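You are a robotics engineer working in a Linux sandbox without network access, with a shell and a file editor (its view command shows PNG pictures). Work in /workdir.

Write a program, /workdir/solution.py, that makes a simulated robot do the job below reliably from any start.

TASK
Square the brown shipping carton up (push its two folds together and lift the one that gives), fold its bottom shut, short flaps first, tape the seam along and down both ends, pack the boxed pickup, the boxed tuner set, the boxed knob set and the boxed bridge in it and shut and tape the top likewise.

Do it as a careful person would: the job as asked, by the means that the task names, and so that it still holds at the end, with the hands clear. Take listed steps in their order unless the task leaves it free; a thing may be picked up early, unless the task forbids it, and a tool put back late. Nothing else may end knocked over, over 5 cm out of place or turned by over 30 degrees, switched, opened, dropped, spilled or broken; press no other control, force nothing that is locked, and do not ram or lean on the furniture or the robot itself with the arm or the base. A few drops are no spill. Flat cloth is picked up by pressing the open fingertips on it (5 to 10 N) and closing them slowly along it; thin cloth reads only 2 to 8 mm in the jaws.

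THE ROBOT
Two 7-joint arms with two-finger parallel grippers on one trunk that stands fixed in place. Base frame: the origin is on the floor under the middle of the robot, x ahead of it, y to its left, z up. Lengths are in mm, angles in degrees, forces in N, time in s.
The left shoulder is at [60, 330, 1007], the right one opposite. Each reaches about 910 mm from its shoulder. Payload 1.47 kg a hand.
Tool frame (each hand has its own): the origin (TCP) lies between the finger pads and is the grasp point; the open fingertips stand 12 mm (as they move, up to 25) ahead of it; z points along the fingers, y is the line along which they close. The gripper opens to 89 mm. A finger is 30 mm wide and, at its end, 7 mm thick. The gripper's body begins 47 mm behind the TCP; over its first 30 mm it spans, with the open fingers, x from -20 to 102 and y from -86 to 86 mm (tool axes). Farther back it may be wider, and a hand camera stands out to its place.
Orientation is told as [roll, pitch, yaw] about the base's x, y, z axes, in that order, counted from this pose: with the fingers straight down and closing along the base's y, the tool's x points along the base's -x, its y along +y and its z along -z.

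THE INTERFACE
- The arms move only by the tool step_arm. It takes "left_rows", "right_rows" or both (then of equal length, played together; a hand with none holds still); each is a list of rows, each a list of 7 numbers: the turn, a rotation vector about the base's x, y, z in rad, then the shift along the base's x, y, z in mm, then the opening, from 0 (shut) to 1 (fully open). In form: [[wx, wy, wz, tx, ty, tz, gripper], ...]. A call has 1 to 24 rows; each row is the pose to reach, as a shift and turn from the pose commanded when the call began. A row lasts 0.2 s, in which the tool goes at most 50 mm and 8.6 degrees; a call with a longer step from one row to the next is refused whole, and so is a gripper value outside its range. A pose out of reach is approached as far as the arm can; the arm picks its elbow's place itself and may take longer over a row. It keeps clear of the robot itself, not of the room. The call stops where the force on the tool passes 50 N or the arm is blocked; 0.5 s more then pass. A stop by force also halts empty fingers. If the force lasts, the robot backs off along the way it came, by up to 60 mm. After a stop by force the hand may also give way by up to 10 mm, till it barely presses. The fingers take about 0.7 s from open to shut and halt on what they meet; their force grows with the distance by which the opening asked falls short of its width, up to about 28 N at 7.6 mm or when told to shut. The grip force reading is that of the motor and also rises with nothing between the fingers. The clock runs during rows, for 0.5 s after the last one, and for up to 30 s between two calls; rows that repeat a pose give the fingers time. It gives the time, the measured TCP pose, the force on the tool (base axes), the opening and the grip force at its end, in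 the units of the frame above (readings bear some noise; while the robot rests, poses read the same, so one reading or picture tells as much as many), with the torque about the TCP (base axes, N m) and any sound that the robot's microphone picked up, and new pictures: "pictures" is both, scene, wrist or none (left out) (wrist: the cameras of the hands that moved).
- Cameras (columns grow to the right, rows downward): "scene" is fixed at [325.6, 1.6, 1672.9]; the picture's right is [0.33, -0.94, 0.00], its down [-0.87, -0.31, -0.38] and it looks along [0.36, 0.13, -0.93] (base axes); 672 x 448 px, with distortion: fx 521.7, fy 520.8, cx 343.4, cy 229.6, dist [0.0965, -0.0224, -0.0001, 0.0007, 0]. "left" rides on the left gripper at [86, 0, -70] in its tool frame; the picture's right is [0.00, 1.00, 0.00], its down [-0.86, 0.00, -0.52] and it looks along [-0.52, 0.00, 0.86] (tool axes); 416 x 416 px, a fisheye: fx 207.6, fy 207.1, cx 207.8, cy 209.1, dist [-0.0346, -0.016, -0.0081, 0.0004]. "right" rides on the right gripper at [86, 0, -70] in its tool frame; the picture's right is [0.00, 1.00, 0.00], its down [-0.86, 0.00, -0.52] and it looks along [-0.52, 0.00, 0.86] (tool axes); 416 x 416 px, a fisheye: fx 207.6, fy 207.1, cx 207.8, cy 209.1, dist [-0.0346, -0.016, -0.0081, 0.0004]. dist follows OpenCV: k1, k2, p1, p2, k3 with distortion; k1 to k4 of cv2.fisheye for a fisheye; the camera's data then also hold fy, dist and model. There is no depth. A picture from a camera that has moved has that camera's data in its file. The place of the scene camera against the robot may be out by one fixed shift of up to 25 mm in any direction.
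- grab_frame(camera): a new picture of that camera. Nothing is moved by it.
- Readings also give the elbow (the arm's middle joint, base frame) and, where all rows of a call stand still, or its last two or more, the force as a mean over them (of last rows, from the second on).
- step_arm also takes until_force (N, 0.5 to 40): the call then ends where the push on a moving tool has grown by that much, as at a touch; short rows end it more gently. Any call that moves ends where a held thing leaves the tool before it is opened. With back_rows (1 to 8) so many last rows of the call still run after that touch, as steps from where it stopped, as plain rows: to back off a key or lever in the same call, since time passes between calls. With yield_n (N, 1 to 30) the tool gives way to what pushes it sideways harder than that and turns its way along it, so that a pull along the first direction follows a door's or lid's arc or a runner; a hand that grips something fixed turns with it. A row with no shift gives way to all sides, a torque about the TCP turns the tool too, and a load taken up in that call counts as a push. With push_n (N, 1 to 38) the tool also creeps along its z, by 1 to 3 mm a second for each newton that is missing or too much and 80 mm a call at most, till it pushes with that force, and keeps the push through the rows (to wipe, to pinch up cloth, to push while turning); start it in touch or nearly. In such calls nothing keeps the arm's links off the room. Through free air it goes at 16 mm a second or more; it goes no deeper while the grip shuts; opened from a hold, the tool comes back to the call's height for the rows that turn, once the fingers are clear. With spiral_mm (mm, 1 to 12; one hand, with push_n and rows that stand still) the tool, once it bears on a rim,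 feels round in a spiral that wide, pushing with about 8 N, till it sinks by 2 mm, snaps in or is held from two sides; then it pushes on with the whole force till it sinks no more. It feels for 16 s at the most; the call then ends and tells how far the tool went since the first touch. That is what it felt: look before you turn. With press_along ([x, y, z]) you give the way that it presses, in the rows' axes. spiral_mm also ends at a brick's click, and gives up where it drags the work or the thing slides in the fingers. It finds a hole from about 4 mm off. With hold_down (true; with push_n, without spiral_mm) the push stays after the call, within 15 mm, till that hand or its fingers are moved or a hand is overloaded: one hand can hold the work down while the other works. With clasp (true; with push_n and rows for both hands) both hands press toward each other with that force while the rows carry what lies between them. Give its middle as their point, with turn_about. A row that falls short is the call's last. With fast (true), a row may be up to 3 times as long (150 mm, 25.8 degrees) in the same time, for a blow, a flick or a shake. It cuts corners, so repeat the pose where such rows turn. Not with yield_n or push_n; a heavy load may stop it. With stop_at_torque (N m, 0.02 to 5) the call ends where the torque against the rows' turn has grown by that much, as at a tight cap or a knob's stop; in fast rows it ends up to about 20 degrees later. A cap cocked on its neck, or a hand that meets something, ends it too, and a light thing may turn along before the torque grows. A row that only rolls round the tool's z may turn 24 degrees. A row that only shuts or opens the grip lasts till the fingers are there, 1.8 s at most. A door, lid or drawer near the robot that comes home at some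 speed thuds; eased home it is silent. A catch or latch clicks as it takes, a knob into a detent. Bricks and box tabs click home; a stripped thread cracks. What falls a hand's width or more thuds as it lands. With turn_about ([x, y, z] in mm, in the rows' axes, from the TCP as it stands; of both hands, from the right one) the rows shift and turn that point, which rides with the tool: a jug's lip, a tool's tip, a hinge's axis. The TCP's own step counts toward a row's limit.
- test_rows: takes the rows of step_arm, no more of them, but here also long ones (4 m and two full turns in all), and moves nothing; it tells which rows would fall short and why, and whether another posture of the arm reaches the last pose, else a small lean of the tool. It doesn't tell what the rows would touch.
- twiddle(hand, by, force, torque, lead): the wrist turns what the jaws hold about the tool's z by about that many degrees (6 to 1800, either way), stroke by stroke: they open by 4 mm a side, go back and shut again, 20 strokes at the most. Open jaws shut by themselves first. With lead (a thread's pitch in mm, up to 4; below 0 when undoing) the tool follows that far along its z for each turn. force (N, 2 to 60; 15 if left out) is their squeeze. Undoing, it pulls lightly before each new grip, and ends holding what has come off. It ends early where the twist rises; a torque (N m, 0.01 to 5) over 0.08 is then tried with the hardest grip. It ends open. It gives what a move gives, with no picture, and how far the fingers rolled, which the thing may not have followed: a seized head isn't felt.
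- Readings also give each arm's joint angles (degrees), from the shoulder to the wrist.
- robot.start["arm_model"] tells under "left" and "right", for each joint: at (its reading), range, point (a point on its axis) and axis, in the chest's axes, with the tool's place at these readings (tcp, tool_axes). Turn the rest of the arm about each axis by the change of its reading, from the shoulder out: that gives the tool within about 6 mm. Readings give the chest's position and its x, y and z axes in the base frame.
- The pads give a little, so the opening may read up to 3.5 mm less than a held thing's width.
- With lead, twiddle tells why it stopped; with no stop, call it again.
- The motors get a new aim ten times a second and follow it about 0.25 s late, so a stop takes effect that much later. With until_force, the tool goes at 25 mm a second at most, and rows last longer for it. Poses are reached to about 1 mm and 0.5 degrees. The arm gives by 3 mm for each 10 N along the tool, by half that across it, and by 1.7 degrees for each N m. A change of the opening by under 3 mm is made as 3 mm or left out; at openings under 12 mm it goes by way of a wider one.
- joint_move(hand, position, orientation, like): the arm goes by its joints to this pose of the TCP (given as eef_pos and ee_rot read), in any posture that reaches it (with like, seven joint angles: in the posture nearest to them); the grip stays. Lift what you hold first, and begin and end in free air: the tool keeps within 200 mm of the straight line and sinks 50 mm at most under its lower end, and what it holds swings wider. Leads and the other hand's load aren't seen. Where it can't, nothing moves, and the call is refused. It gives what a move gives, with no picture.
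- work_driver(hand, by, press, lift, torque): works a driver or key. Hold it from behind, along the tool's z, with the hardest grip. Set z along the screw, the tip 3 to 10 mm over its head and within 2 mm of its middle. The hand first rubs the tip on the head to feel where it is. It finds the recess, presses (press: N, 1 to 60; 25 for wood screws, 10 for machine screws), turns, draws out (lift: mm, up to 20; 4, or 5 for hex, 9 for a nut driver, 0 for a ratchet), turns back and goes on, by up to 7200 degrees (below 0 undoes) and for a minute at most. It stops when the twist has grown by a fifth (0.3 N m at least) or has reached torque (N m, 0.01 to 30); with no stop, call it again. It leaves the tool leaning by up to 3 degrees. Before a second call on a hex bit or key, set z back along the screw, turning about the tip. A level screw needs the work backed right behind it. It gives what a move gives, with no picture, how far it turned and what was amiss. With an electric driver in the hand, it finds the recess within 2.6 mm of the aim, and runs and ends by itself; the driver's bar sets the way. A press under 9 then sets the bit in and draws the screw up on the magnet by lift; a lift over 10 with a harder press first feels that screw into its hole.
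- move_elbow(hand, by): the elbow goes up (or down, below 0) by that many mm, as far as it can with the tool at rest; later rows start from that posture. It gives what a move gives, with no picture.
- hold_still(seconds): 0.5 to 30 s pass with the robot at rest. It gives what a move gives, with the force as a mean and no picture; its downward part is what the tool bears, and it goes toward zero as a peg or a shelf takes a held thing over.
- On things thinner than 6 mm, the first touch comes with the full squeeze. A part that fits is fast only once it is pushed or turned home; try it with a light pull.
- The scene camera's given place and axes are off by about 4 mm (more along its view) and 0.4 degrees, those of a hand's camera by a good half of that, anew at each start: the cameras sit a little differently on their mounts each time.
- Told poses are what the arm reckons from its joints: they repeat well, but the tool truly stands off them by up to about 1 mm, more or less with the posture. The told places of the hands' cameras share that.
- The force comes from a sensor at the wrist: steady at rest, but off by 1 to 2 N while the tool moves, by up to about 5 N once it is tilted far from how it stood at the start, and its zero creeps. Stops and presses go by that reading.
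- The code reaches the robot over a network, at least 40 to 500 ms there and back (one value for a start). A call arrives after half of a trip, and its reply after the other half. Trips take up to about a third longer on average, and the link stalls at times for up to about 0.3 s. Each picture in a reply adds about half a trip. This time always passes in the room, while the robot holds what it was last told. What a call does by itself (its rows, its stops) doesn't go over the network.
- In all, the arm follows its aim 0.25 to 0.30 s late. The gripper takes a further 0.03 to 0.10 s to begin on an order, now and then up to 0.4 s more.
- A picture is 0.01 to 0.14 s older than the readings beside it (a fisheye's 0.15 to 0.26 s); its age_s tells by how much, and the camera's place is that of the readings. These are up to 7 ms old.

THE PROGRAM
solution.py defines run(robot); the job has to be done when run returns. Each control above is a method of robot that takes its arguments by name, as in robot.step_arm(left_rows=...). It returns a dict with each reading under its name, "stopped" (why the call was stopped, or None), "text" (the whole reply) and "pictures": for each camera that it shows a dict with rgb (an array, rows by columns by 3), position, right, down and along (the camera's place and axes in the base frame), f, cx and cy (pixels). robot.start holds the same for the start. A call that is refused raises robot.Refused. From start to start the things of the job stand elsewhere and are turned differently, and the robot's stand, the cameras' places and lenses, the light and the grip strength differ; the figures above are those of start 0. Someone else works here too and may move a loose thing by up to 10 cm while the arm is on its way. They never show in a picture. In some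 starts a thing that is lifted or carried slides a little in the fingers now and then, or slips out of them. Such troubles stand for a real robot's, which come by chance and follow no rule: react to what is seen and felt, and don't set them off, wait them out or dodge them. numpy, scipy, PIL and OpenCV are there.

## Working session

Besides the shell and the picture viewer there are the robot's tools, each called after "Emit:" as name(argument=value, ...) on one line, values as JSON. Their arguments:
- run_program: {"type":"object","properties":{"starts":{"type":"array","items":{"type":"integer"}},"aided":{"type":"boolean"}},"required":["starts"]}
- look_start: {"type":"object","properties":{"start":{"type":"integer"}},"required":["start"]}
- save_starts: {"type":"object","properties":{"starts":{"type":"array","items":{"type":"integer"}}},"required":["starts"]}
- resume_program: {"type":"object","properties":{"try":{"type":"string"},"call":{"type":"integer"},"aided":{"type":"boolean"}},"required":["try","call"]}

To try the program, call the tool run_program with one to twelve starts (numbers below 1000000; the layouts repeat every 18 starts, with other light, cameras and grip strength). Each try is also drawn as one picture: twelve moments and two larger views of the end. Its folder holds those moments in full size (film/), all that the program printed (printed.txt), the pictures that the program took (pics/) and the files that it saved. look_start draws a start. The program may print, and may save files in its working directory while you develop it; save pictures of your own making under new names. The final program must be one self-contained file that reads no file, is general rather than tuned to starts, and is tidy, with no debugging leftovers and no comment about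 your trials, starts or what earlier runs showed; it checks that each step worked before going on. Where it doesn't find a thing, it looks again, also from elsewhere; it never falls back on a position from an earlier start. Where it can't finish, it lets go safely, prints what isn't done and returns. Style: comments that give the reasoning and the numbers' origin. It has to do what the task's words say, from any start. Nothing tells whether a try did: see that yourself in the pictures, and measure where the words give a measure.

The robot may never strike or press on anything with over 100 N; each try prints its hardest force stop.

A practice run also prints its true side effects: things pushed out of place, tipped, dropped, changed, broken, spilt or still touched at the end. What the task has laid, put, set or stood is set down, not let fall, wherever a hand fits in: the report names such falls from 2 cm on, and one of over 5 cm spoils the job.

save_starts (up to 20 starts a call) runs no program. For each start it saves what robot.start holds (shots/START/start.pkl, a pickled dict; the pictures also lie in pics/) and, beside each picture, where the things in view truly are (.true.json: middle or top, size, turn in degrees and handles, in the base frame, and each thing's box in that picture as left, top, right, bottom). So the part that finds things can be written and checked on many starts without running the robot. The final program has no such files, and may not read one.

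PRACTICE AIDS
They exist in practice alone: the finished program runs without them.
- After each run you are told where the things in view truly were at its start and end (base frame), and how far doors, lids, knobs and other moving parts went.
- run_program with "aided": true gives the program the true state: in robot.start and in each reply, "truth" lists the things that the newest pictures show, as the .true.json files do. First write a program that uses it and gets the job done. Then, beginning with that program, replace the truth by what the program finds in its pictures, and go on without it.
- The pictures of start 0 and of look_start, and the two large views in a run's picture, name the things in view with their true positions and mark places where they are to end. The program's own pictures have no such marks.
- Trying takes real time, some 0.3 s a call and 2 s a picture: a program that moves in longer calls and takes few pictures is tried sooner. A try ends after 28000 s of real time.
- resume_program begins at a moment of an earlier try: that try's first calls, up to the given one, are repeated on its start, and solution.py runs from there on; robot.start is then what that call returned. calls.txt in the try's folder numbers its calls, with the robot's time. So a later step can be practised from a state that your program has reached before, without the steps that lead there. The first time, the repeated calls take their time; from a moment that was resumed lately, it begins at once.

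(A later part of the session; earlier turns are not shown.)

```bash
cd /workdir; cat src/p1a_fit.py src/p1b_find.py
```

```text
# ------------------------------------------------------------------ pictures

class View:
    """A picture from a hand's fisheye camera.

    `hidden` holds groups of points; what lies behind any group reads NaN.
    """

    def __init__(self, picture, hidden=(), shift=0.0, cast=0.0):
        self.at = np.array(picture['position'], float) + shift
        self.R = np.column_stack([picture[axis] for axis in ('right', 'down', 'along')])
        self.focal = np.array([picture['f'], picture['fy']])
        self.middle = np.array([picture['cx'], picture['cy']])
        self.dist = [*picture['dist'][::-1], 1.0]
        # Brightness, warmth and greenness. As logarithms, light and shade change only the first.
        red, green, blue = np.log(np.asarray(picture['rgb'], np.float32) + 10).transpose(2, 0, 1)
        self.colours = np.dstack([(red + green + blue) / 3, red - blue, green - (red + blue) / 2]) - np.float32(cast)
        self.layers = {}
        free = cv2.circle(np.zeros(red.shape, np.uint8), tuple(map(int, self.middle)), len(red) // 2, 1, -1)
        for points in hidden:
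            ahead = points[(points - self.at) @ self.R[:, 2] > 0]       # those behind would land all round the rim
            if len(ahead):
                cv2.fillConvexPoly(free, cv2.convexHull(self.pixels(ahead).astype(np.int32)), 0)
        self.hidden = cv2.erode(free, np.ones((5, 5), np.uint8)) == 0

    def pixels(self, points):
        local = (points - self.at) @ self.R
        off_axis = np.hypot(local[..., 0], local[..., 1]) + 1e-9
        angle = np.minimum(np.arctan2(off_axis, local[..., 2]), 1.45)     # the lens's formula turns back beyond
        return local[..., :2] * (angle * np.polyval(self.dist, angle ** 2) / off_axis)[..., None] * self.focal + self.middle

    def read(self, pixels, blur=0.7):
        if blur not in self.layers:
            self.layers[blur] = cv2.GaussianBlur(self.colours, (0, 0), blur)
            self.layers[blur][self.hidden] = np.nan
        table = np.ascontiguousarray(pixels, np.float32).reshape(len(pixels), -1, 2)
        colours = cv2.remap(self.layers[blur], table, None, cv2.INTER_LINEAR, borderValue=(np.nan,) * 3)
        return colours.reshape(*pixels.shape[:-1], 3)

    def colour(self, points):
        return self.read(self.pixels(points))

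    def contrast(self, strokes, step):
        """How clear an edge lies under each stroke (three points in a line), from 0 to 1.

        The picture is blurred to about `step` mm. Differences are averaged along a
        stroke with their sign, so that an edge counts and clutter cancels.
        """
        size = step * self.focal[0] / norm(strokes.reshape(-1, 3).mean(axis=0) - self.at)
        blur = 3.0 if size > 5 else 1.5 if size > 2.2 else 0.7
        pixels = self.pixels(strokes)
        along = pixels[..., 2:, :] - pixels[..., :1, :]
        across = along[..., ::-1] * (1, -1) * (blur + 0.6) / (np.linalg.norm(along, axis=-1, keepdims=True) + 1e-6)
        change = (self.read(pixels + across, blur) - self.read(pixels - across, blur)).mean(axis=-2)
        strength = np.linalg.norm(change * (1, 1.5, 2.5), axis=-1)
        return strength / (strength + 0.3)

    def sees(self, strokes, panels=()):
        """Which strokes are in the picture and not behind a panel (a corner and two sides)."""
        shape, strokes = strokes.shape[:-2], strokes.reshape(-1, 3, 3)
        points = strokes[:, 1]
        seen = np.isfinite(self.colour(strokes)).all(axis=(1, 2))
        for corner, a, b in panels:
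            start, way = (np.linalg.solve(np.column_stack([a, b, unit(np.cross(a, b))]), v.T)
                          for v in ((points - corner), (self.at - points)))
            share = -start[2] / (way[2] + 1e-9)
            hit = start[:2] + share * way[:2]
            seen &= ~((np.abs(start[2]) > 2.5) & (share > 0) & (share < 1) & (np.abs(hit - 0.5) < 0.49).all(axis=0))
        return seen.reshape(shape)


def hand_parts(pose):
    """Points on the parts of a hand that its own camera sees."""
    w = pose.grip * JAWS / 2
    blocks = [((-30, -56, -100), (30, 56, -48))]
    for side in (1, -1):
        blocks += [((-15, side * w, -20), (15, side * (w + 11), tip_length(pose.grip))),
                   ((-10, side * w, -60), (10, side * (38 + w), -22))]
    return [pose.p + np.array(list(itertools.product(*np.linspace(*block, 5).T))) @ pose.R.T for block in blocks]


def line(a, b, length=18):
    """Strokes along a straight edge."""
    count = max(1, round(norm(np.subtract(b, a)) / length))
    return np.linspace(a, b, 6 * count + 1)[1::2].reshape(count, 3, 3)


def circle(middle, radius, count=16):
    """Strokes round a circle in the x-y plane."""
    angles = np.linspace(0, 2 * math.pi, 3 * count, endpoint=False)
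    return (middle + radius * np.column_stack([np.cos(angles), np.sin(angles), 0 * angles])).reshape(count, 3, 3)


def borders(panels, length=18):
    return np.vstack([line(*ends, length) for corner, a, b in panels
                      for ends in ((corner, corner + a), (corner, corner + b),
                                   (corner + a, corner + a + b), (corner + b, corner + a + b))])


def faces(size):
    """The panels of a block round the origin."""
    sides = np.diag(np.array(size, float))
    return [(-sides.sum(axis=0) / 2 + far * sides[k], sides[k - 1], sides[k - 2]) for k in range(3) for far in (0, 1)]


def placed(panels, origin, R):
    return [(origin + R @ corner, R @ a, R @ b) for corner, a, b in panels]


def carried(strokes, frame, changes):
    """Strokes given in a frame (origin, axes), for each of several shifts and turns in its own axes."""
    turns = frame[1] @ Rotation.from_rotvec(np.radians(changes[:, 3:6])).as_matrix()
    moved = (strokes.reshape(-1, 3) @ turns.transpose(0, 2, 1)).reshape(-1, *strokes.shape)
    return moved + (frame[0] + changes[:, :3] @ frame[1].T)[:, None, None]


def fit(views, strokes, frame, reach, panels=(), step=4.0):
    """The frame near `frame` in which the model's strokes lie best on edges, and how well (0 to 1).

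    `reach` bounds the three shifts and the three turns. All of it is searched in
    steps of `step` mm; then the steps are halved round the best few, down to 0.3 mm.
    """
    origin, R = frame[:2]
    seen = [(view, strokes[view.sees(origin + strokes @ R.T, placed(panels, origin, R))]) for view in views]
    seen = [(view, own) for view, own in seen if len(own)]
    count = sum(len(own) for _, own in seen)
    if count < 6:
        return Pose(origin, R), 0.0
    arm = np.sqrt((strokes ** 2).sum(axis=2).mean())
    steps = step * np.repeat([1, math.degrees(1 / arm)], 3) * (np.array(reach) > 0)
    changes = np.array(list(itertools.product(*(s * np.arange(-round(r / s), round(r / s) + 1) if r else [0]
                                                for r, s in zip(reach, steps)))), float)
    neighbours = np.array(list(itertools.product(*((-1, 0, 1) if r else (0,) for r in reach))))
    while True:
        # A stroke that moves out of sight counts as much as one on no edge at all.
        scores = np.concatenate([sum(np.nan_to_num(view.contrast(carried(own, frame, part), step), nan=0.15).sum(axis=1)
                                     for view, own in seen) / count
                                 for part in np.array_split(changes, len(changes) // 1000 + 1)])
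        best = changes[np.argsort(-scores)[:16 if step > 2 else 4]]
        if step < 0.45:
            turned = Rotation.from_rotvec(np.radians(best[0, 3:])).as_matrix()
            return Pose(origin + R @ best[0, :3], R @ turned), float(scores.max())
        step, steps = step / 2, steps / 2
        changes = np.unique((best[:, None] + neighbours * steps).reshape(-1, 6).round(6), axis=0)


def fit_place(views, strokes, place, far, turned, panels=(), step=4.0):
    """As `fit`, for a thing that stands on the table."""
    pose, score = fit(views, strokes, (place.c, place.R), (far, far, 0, 0, 0, turned), panels, step)
    return Place(*pose.p, place.yaw + wrap(bearing(pose.R[:, 0]) - place.yaw)), score


def ramp(values, low, high):
    return np.clip((values - low) / (high - low), 0, 1)


class Plan:
    """What views show of an area (its corners) on the level z, as if seen from straight above."""
    CELL = 3.0

    def __init__(self, views, area, z):
        self.points = self.grid(*area) + z * Z
        colours = np.array([view.colour(self.points) for view in views])
        # Where views overlap, the one that sees the plane most finely counts most.
        weights = np.array([((view.at[2] - z) / np.linalg.norm(self.points - view.at, axis=2) ** 3) ** 2
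                            for view in views])[..., None] * np.isfinite(colours)
        self.colours = np.nansum(colours * weights, axis=0) / np.where(weights.any(axis=0), weights.sum(axis=0), np.nan)
        self.bright, self.warm, self.green = np.moveaxis(self.colours, -1, 0)

    def grid(self, low, high):
        xs, ys = (np.arange(a, b + 1, self.CELL) for a, b in zip(low, high))
        return np.stack(np.broadcast_arrays(xs[:, None], ys, 0), axis=2)

    def match(self, terms, radius, yaws, count=1):
        """The best few (place, score) for a shape.

        `terms(e, u)` lists (layer, region, weight): the layer's mean over that region
        of the shape counts so much. What no view shows counts as 0.
        """
        scores, half = [], self.CELL * math.ceil(radius / self.CELL)
        for yaw in yaws:
            e, u, _ = np.moveaxis(self.grid((-half, -half), (half, half)) @ turn(Z, yaw), -1, 0)
            scores.append(sum(cv2.filter2D(np.float32(np.nan_to_num(layer)), -1, np.float32(weight * region / region.sum()),
                                           borderType=cv2.BORDER_CONSTANT) for layer, region, weight in terms(e, u)))
        best, turned = np.max(scores, axis=0), np.argmax(scores, axis=0)
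        peaks = sorted(zip(*np.nonzero(best == ndimage.maximum_filter(best, 7))), key=lambda cell: -best[cell])
        return [(Place(*self.points[cell], yaws[turned[cell]]), float(best[cell])) for cell in peaks[:count]]

    def match_block(self, layer, long, wide, yaws, count=1):
        """As `match`, for a rectangle at whose outline a layer steps from 1 down to 0."""
        def terms(e, u):
            out = np.maximum(np.abs(e) - long / 2, np.abs(u) - wide / 2)
            return [(layer - 0.5, np.abs(out + 8 * s) < 8, s) for s in (1, -1)]
        return self.match(terms, math.hypot(long, wide) / 2 + 24, yaws, count)


# ------------------------------------------------------------------ finding things

REACHED = (180, -560), (1000, 480)      # corners of the area that the arms reach, with a margin
MAT_DEEP, MAT_WIDE = 225.0, 325.0       # half sizes
FLAPS = {'far': X, 'near': -X, 'left': Y, 'right': -Y}      # the way out through each flap's wall
# How far the upper flaps stand bent in: at first, with the short ones creased, with all creased, and taped.
OPEN, HALF_FOLDED, FOLDED, SHUT = (dict(zip(FLAPS, (short, short, long, long)))
                                   for short, long in ((0, 0), (60, 0), (88, 48), (90, 90)))
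TAPE_HALF = 24.0


def around(place, radius):
    return place.c[:2] - radius, place.c[:2] + radius


def best_of(fits, least):
    """The thing of the best (thing, score), or None if that score is under `least`."""
    thing, score = max(fits, key=lambda found: found[1], default=(None, 0))
    return thing if score > least else None


def mat_colour(view):
    """The grey mat shows a camera's colour cast: it is the coolest of the large areas before the robot."""
    colours = Plan([view], ((380, -250), (780, 200)), TABLE).colours.reshape(-1, 3)
    colours = colours[np.isfinite(colours[:, 0])]
    return np.median(colours[np.abs(colours[:, 1] - np.percentile(colours[:, 1], 20)) < 0.1], axis=0)


def find_mat(views):
    plan = Plan(views, REACHED, TABLE)
    return best_of(plan.match_block(ramp(-plan.warm, -0.28, -0.12), 2 * MAT_DEEP, 2 * MAT_WIDE, [0]), 0.15)


def find_leaflet(views, mat):
    """The middle of the line where the white leaflet stands behind the mat."""
    plans = [Plan([view], (mat.at(100, -400)[:2], mat.at(MAT_DEEP + 120, 450)[:2]), TABLE) for view in views]
    # Glare is white too, but not from every side.
    white = np.fmin.reduce([ramp(plan.bright - plan.warm, 0.15, 0.55) for plan in plans]) - 0.5
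    return best_of(plans[0].match(lambda e, u: [(white, (np.abs(u) < 200) & (np.abs(e - 12 * s) < 12), s) for s in (1, -1)],
                                  205, range(-20, 21, 2)), 0.45)


def flat_strokes():
    """The upper layer of the flat carton, its short panel towards +u: outline and slots.

    The long panel lies level, 12 mm up; the short one slopes down from it to 7.
    """
    def at(e, u):
        return e, u, float(np.interp(u, [30, FLAT_WIDE], [12, 7]))

    edges = [(at(-50, u), at(50, u)) for u in (-FLAT_WIDE, FLAT_WIDE)]
    for s in (1, -1):
        for reach, near, far in ((FLAT_DEEP, -176, 27), (FLAT_DEEP - 2, 32, 176)):
            corners = [at(s * 51, near), at(s * reach, near), at(s * reach, far), at(s * 51, far)]
            edges += zip(corners, corners[1:])
    return np.vstack([line(*edge) for edge in edges])


def find_flat(views, area, last=None):
    """The flat carton, with u towards its short upper panel."""
    plan = Plan(views, area, TABLE + 10)
    blocks = plan.match_block(ramp(plan.warm, 0.12, 0.28), 2 * FLAT_DEEP, 2 * FLAT_WIDE, range(-90, 90, 4), 2)
    guesses = [Place(*rough.c[:2], TABLE, wrap(rough.yaw + half)) for rough, _ in blocks for half in (0, 180)]
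    return best_of((fit_place(views, flat_strokes(), guess, 12, 4) for guess in guesses + [last] if guess), 0.36)


def flap_panel(name, angle, up=1):
    """A flap of the standing carton, bent in by `angle`; `up` is -1 for those underneath."""
    out = FLAPS[name]
    hinge, rise, long, half = ((SHORT_HINGE, SHORT_RISE, SHORT_FLAP, 72) if out[0]
                               else (LONG_HINGE, LONG_RISE, LONG_FLAP, 102))
    along = half * np.cross(Z, out)
    return hinge * out + up * rise * Z - along, 2 * along, long * (up * cos(angle) * Z - sin(angle) * out)


def carton_panels(carton, angles):
    """Walls and flaps of the standing carton, with the upper flaps at these angles."""
    walls = faces(2 * np.array([HALF_LONG, HALF_WIDE, HALF_HIGH + 1]))[:4]
    under = [flap_panel(name, 0, -1) for name in FLAPS if carton.c[2] > UPRIGHT + 1]
    return walls + under + [flap_panel(name, angle) for name, angle in angles.items()]


def find_carton(views, last, states):
    """(place, state) of the standing carton, its flaps being about as in one of these states.

    Shifted along a wall, half of the edges still match. So it is not only sought
    near its last place but also, more coarsely, as far as someone may have moved it.
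    """
    fits = []
    for state in states:
        panels = carton_panels(last, state)
        rough, _ = fit_place(views, borders(panels, 45), last, 110, 16, panels, step=9)
        for guess in (last, rough) if rough.off(last) > 10 else (last,):
            place, score = fit_place(views, borders(panels), guess, 16, 6, panels)
            fits.append(((place, state), score))
    return best_of(fits, 0.28)


def flap_angle(views, carton, angles, name):
    """How far a flap is bent in: where every view shows its free edges, and board within them."""
    others = placed(carton_panels(carton, {k: a for k, a in angles.items() if k != name}), carton.c, carton.R)
    tried = np.arange(-16, 100, 2)
    panels = placed([flap_panel(name, angle) for angle in tried], carton.c, carton.R)
    edges = np.array([np.vstack([line(c + up, c + up + along, 12), line(c + 0.3 * up, c + up, 10),
                                 line(c + along + 0.3 * up, c + along + up, 10)]) for c, along, up in panels])
    face = np.array([np.vstack([line(c + k * up, c + k * up + along, 12) for k in (0.6, 0.85)]) for c, along, up in panels])
    scores = 1.0
    for view in views:
        bright, warm, _ = np.moveaxis(view.colour(face[:, :, 1]), -1, 0)
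        scores *= np.where(view.sees(edges, others), view.contrast(edges, 1.5), 0.3).mean(axis=1)
        scores *= np.where(view.sees(face, others), ramp(warm, 0.1, 0.25) * ramp(bright, -1.5, -1.2), 1).mean(axis=1)
    # Edges behind the carton can line up by chance, so a surprise has to be clearly better.
    return int(tried[np.argmax(np.nan_to_num(scores) ** (1 / len(views)) + 0.06 * (np.abs(tried - angles[name]) < 15))])


def tape_shows(views, start, end, across):
    """Whether both edges of a strip of tape run all the way from `start` to `end`, within 10 mm."""
    edges = np.array([[line(start, end, 16) + (off + s * TAPE_HALF) * across for s in (1, -1)] for off in range(-10, 11)])
    # Glare or a finger may spoil one view or one edge, but hardly all at the same place.
    contrasts = np.nan_to_num([view.contrast(edges, 1.5) for view in views])
    return contrasts[:, contrasts.mean(axis=(0, 2, 3)).argmax()].max(axis=(0, 1)).min() > 0.25


def gun_strokes():
    """The lying gun (u is the roll's side): rim of the roll, ring round its red hub, roller and handle."""
    return np.vstack([roll_strokes(16) + HUB * (1, -1, -1), circle(ROLLER * (1, -1, 0) + 27 * Z, ROLLER_RADIUS, 6),
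                      *(line((HANDLE_END + 6, u, 8), (18, u, 8), 10) for u in (-HANDLE_HALF, HANDLE_HALF))])


def roll_strokes(count):
    return np.vstack([circle(np.zeros(3), radius, count) for radius in (36, 38, ROLL_RADIUS - 0.5)])


def find_gun(views, area, last=None):
    plan = Plan(views, area, TABLE + 48)
    red = ramp(-plan.green, 0.08, 0.2)

    def terms(e, u):
        hub = np.hypot(e - ROLL[0], u + ROLL[1])
        handle = np.maximum(np.abs(e + 47) - 65, np.abs(u) - HANDLE_HALF)
        return [(red, (hub < 35) | (handle < 0), 1), (red, (np.abs(hub - 46) < 7) | (np.abs(handle - 12) < 6), -1)]

    guesses = [rough.raised(TABLE + GUN_HALF) for rough, _ in plan.match(terms, 150, range(-180, 180, 5))]
    return best_of((fit_place(views, gun_strokes(), guess, 9, 6, step=3) for guess in guesses + [last] if guess), 0.58)


def logo_disc(size):
    """Middle and radius of the logo on a box's printed face; a white stripe covers that face's last quarter."""
    long, wide, high = size
    return np.array([-0.335 * long, -wide / 8, high / 2]), min(0.134 * long, 0.31 * wide)


def box_strokes(size, printed):
    """A box's edges and, on a printed top, those of the stripe and the logo."""
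    long, wide, high = size
    strokes = [borders(faces(size)[:4], 12)]
    if printed:
        strokes += [line((-long / 2, wide / 4, high / 2), (long / 2, wide / 4, high / 2), 12), circle(*logo_disc(size), 10)]
    return np.vstack(strokes)


def inks(colours):
    """How far colours (against the mat's) are those of the blue, the red and the green box, from 0 to 1."""
    _, warm, green = np.moveaxis(colours, -1, 0)
    return {'pickup': ramp(-warm, 0.2, 0.4), 'tuner set': ramp(-green, 0.08, 0.2),
            'knob set': ramp(green - 0.3 * np.abs(warm), 0.06, 0.16)}


def ink(colours, name):
    """1 where colours are those of this box, -1 where they are another's."""
    bright, warm, _ = np.moveaxis(colours, -1, 0)
    black = ramp(-bright, 0, 0.3) * ramp(-warm, -0.3, -0.1)        # shadows are dark too, but warm
    shown = inks(colours)
    own, others = shown.pop(name, black), np.max([*shown.values()], axis=0)
    return own * (1 - others) - others


def dyed(views, box):
    """How clearly a box's ink shows on any of its faces, since glare may wash one out. The black box shows none."""
    shares = np.linspace(0.25, 0.75, 5)
    points = np.array([[corner + i * a + j * b for i in shares for j in shares]
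                       for corner, a, b in placed(faces(box.size), box.c, box.R)])
    shown = {name: np.nan_to_num(part).mean(axis=-1).max()
             for name, part in inks(np.array([view.colour(points) for view in views])).items()}
    return ramp(shown[box.name], 0, 0.5) if box.name in shown else 1 - ramp(max(shown.values()), 0.5, 1)


def marked(views, box):
    """How clearly the stripe and the logo stand out from a box's top. A plain top tells half as much."""
    long, wide, high = box.size
    along, (middle, radius) = np.linspace(-1, 1, 8), logo_disc(box.size)
    parts = ([box.at((0.125 + 0.275 * e) * long, u * wide, high / 2) for e in along for u in (-0.3, -0.15, 0, 0.15)],
             [box.at(0.42 * e * long, u * wide, high / 2) for e in along for u in (0.33, 0.42)],
             box.c + circle(middle, 0.7 * radius, 4).reshape(-1, 3) @ box.R.T)
    ground, stripe, logo = (np.ma.masked_invalid([view.colour(np.array(part)) for view in views]).mean(axis=1) for part in parts)
    clearness = (np.minimum(stripe, logo) - ground)[:, 0] / 0.4 if box.printed else ink(ground, box.name) / 2
    return np.clip(clearness.filled(0).max(), 0, 1)


def fit_box(views, rough, far, turned):
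    """(box, score) near a rough guess. Edges alone would not tell one box from another, or from a shadow."""
    place, score = fit_place(views, box_strokes(rough.size, rough.printed), rough, far, turned, faces(rough.size), 2.5)
    box = rough.at_place(place)
    return box, 0.7 * score + 0.2 * dyed(views, box) + 0.1 * marked(views, box)


def box_guesses(views, area, name, size, tumbled):
    """Where a box may lie with a face of this size up: by its print, and by its outline, which is all that glare leaves."""
    long, wide, high = size
    middle, radius = logo_disc(size)
    plan = Plan(views, area, TABLE + high)
    own = ink(plan.colours, name)
    light = np.tanh((plan.bright - ndimage.gaussian_filter(np.nan_to_num(plan.bright), 5)) / 0.25)
    change = np.linalg.norm(np.concatenate(np.gradient(plan.colours * (2, 3, 5), axis=(0, 1)), axis=2), axis=2)
    edges = change / (change + 0.3) - 0.3

    def by_print(e, u):
        top = (np.abs(e) < long / 2) & (np.abs(u) < wide / 2)
        logo = np.hypot(e - middle[0], u - middle[1]) < radius
        return [(light, top & (u > wide / 4), 0.3), (light, logo, 0.3), (own - 0.6 * light, top & (u < wide / 4) & ~logo, 1)]

    def by_outline(e, u):
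        out = np.maximum(np.abs(e) - long / 2, np.abs(u) - wide / 2)
        return [(edges, np.abs(out) < 2.5, 1), (edges, np.abs(out - 14) < 6, -1)]

    outlines = plan.match(by_outline, 78, range(0, 180, 12), 4)
    guesses = [(place, 0, True) for place, _ in plan.match(by_print, 57, range(-180, 180, 12), 5) + outlines]
    guesses += [(place, 180, True) for place, _ in outlines]
    if tumbled:     # a plain face may be up
        guesses += [(place, 0, False) for place, _ in plan.match_block(own, long, wide, range(0, 180, 12), 3) + outlines]
    return [Box(name, size, printed, Place(*place.c[:2], TABLE + high / 2, wrap(place.yaw + turned)))
            for place, turned, printed in guesses]


def find_box(views, area, name, gun, last, tumbled, least):
    """A box that lies as it came or, if it may have tumbled, on any long face. One wide and one narrow face are printed."""
    long, wide, high = BOXES[name][0]
    guesses = [guess for size in ((long, wide, high), (long, high, wide))[:1 + tumbled]
               for guess in box_guesses(views, area, name, size, tumbled)]
    # The gun's red handle and round hub look much like a box's print.
    taken = [*gun_outline(gun), gun.at(ROLL[0], -ROLL[1])] if gun else []
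    guesses = [guess for guess in guesses if all(norm(guess.c - point) > 33 for point in taken)]
    return best_of((fit_box(views, guess, 10, 12) for guess in guesses + [last] if guess), least)


def hand_strokes():
    """The open fingers' outline and the double rim of the gripper's body, in the tool frame."""
    edges = []
    for s in (1, -1):
        edges += [line((-12.9, s * 44.4, -20), (-12.9, s * 44.4, 6), 7), line((-10, s * 44.4, 10.1), (10, s * 44.4, 10.1), 7),
                  line((14, s * 46, 12.3), (14, s * 50, 12.3)), line((14, s * 53.2, 7), (14, s * 54.5, -12), 7)]
        edges += [line((33, 0, z), (33, s * 30, z - 0.7), 15) for z in (-50.1, -51.5)]
    return np.vstack(edges)


class Eyes:
    """The two hand cameras. They come much closer to the work than the scene camera does."""

    def __init__(self, robot, arms):
        self.robot, self.arms = robot, arms
        self.mount = dict.fromkeys(HANDS, np.zeros(3))      # a camera's true place against its told one, in the tool frame
        self.cast = dict.fromkeys(HANDS, 0.0)

    def picture(self, hand):
        reply = self.robot.grab_frame(camera=hand)
        self.arms.now = {**self.arms.now, **reply}
        return reply['pictures'][hand]

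    def view(self, hand, hide=(), picture=None):
        picture = picture or self.picture(hand)
        own = self.arms.pose(hand)
        hidden = [*hand_parts(own), hand_outline(self.arms.pose(OTHER[hand])), *hide]
        return View(picture, hidden, own.R @ self.mount[hand], self.cast[hand])

    def views(self, hide=()):
        return [self.view(hand, hide) for hand in HANDS]

    def calibrate(self, hand):
        """Each camera sits a few mm off its told place; where its own open fingers appear shows by how much."""
        picture = self.picture(hand)
        pose = self.arms.pose(hand)
        seen, score = fit([View(picture)], hand_strokes(), pose, (9, 9, 9, 0, 0, 0), step=1.5)
        if score < 0.5:
            raise Trouble('the %s camera does not show its fingers' % hand)
        self.mount[hand], self.cast[hand] = (pose.p - seen.p) @ pose.R, 0.0
        self.cast[hand] = mat_colour(self.view(hand, picture=picture))

    def gun_seat(self, last):
        """The gun's pose in the right tool frame, from its roll just under the camera, or None.

        It may have swung about the pads, and slid along its handle or out towards the fingertips.
        The picture hardly tells that last slide from a swing, so it has to match clearly better.
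        """
        picture = self.picture('right')
        hand = self.arms.pose('right')
        views = [View(picture, hand_parts(hand), hand.R @ self.mount['right'])]
        origin, R = hand.p + hand.R @ last.p, hand.R @ last.R

        def slid(along, out):
            pose, score = fit(views, roll_strokes(24) + HUB, (origin + R @ (along, 0, out), R), (9, 2, 0, 0, 14, 0), step=2)
            return pose, score - 0.04 * (out > 0)

        rough = best_of([slid(along, 0) for along in (0, -15, 15, 30, 45, 60)] + [slid(0, out) for out in (7, 14, 21, 28)], 0.42)
        if not rough:
            return None
        hub, _ = fit(views, roll_strokes(24), (rough.p + rough.R @ HUB, rough.R), (1, 1, 1, 0, 1, 0), step=1)
        return Pose((hub.p - hub.R @ HUB - hand.p) @ hand.R, hand.R.T @ hub.R)
```

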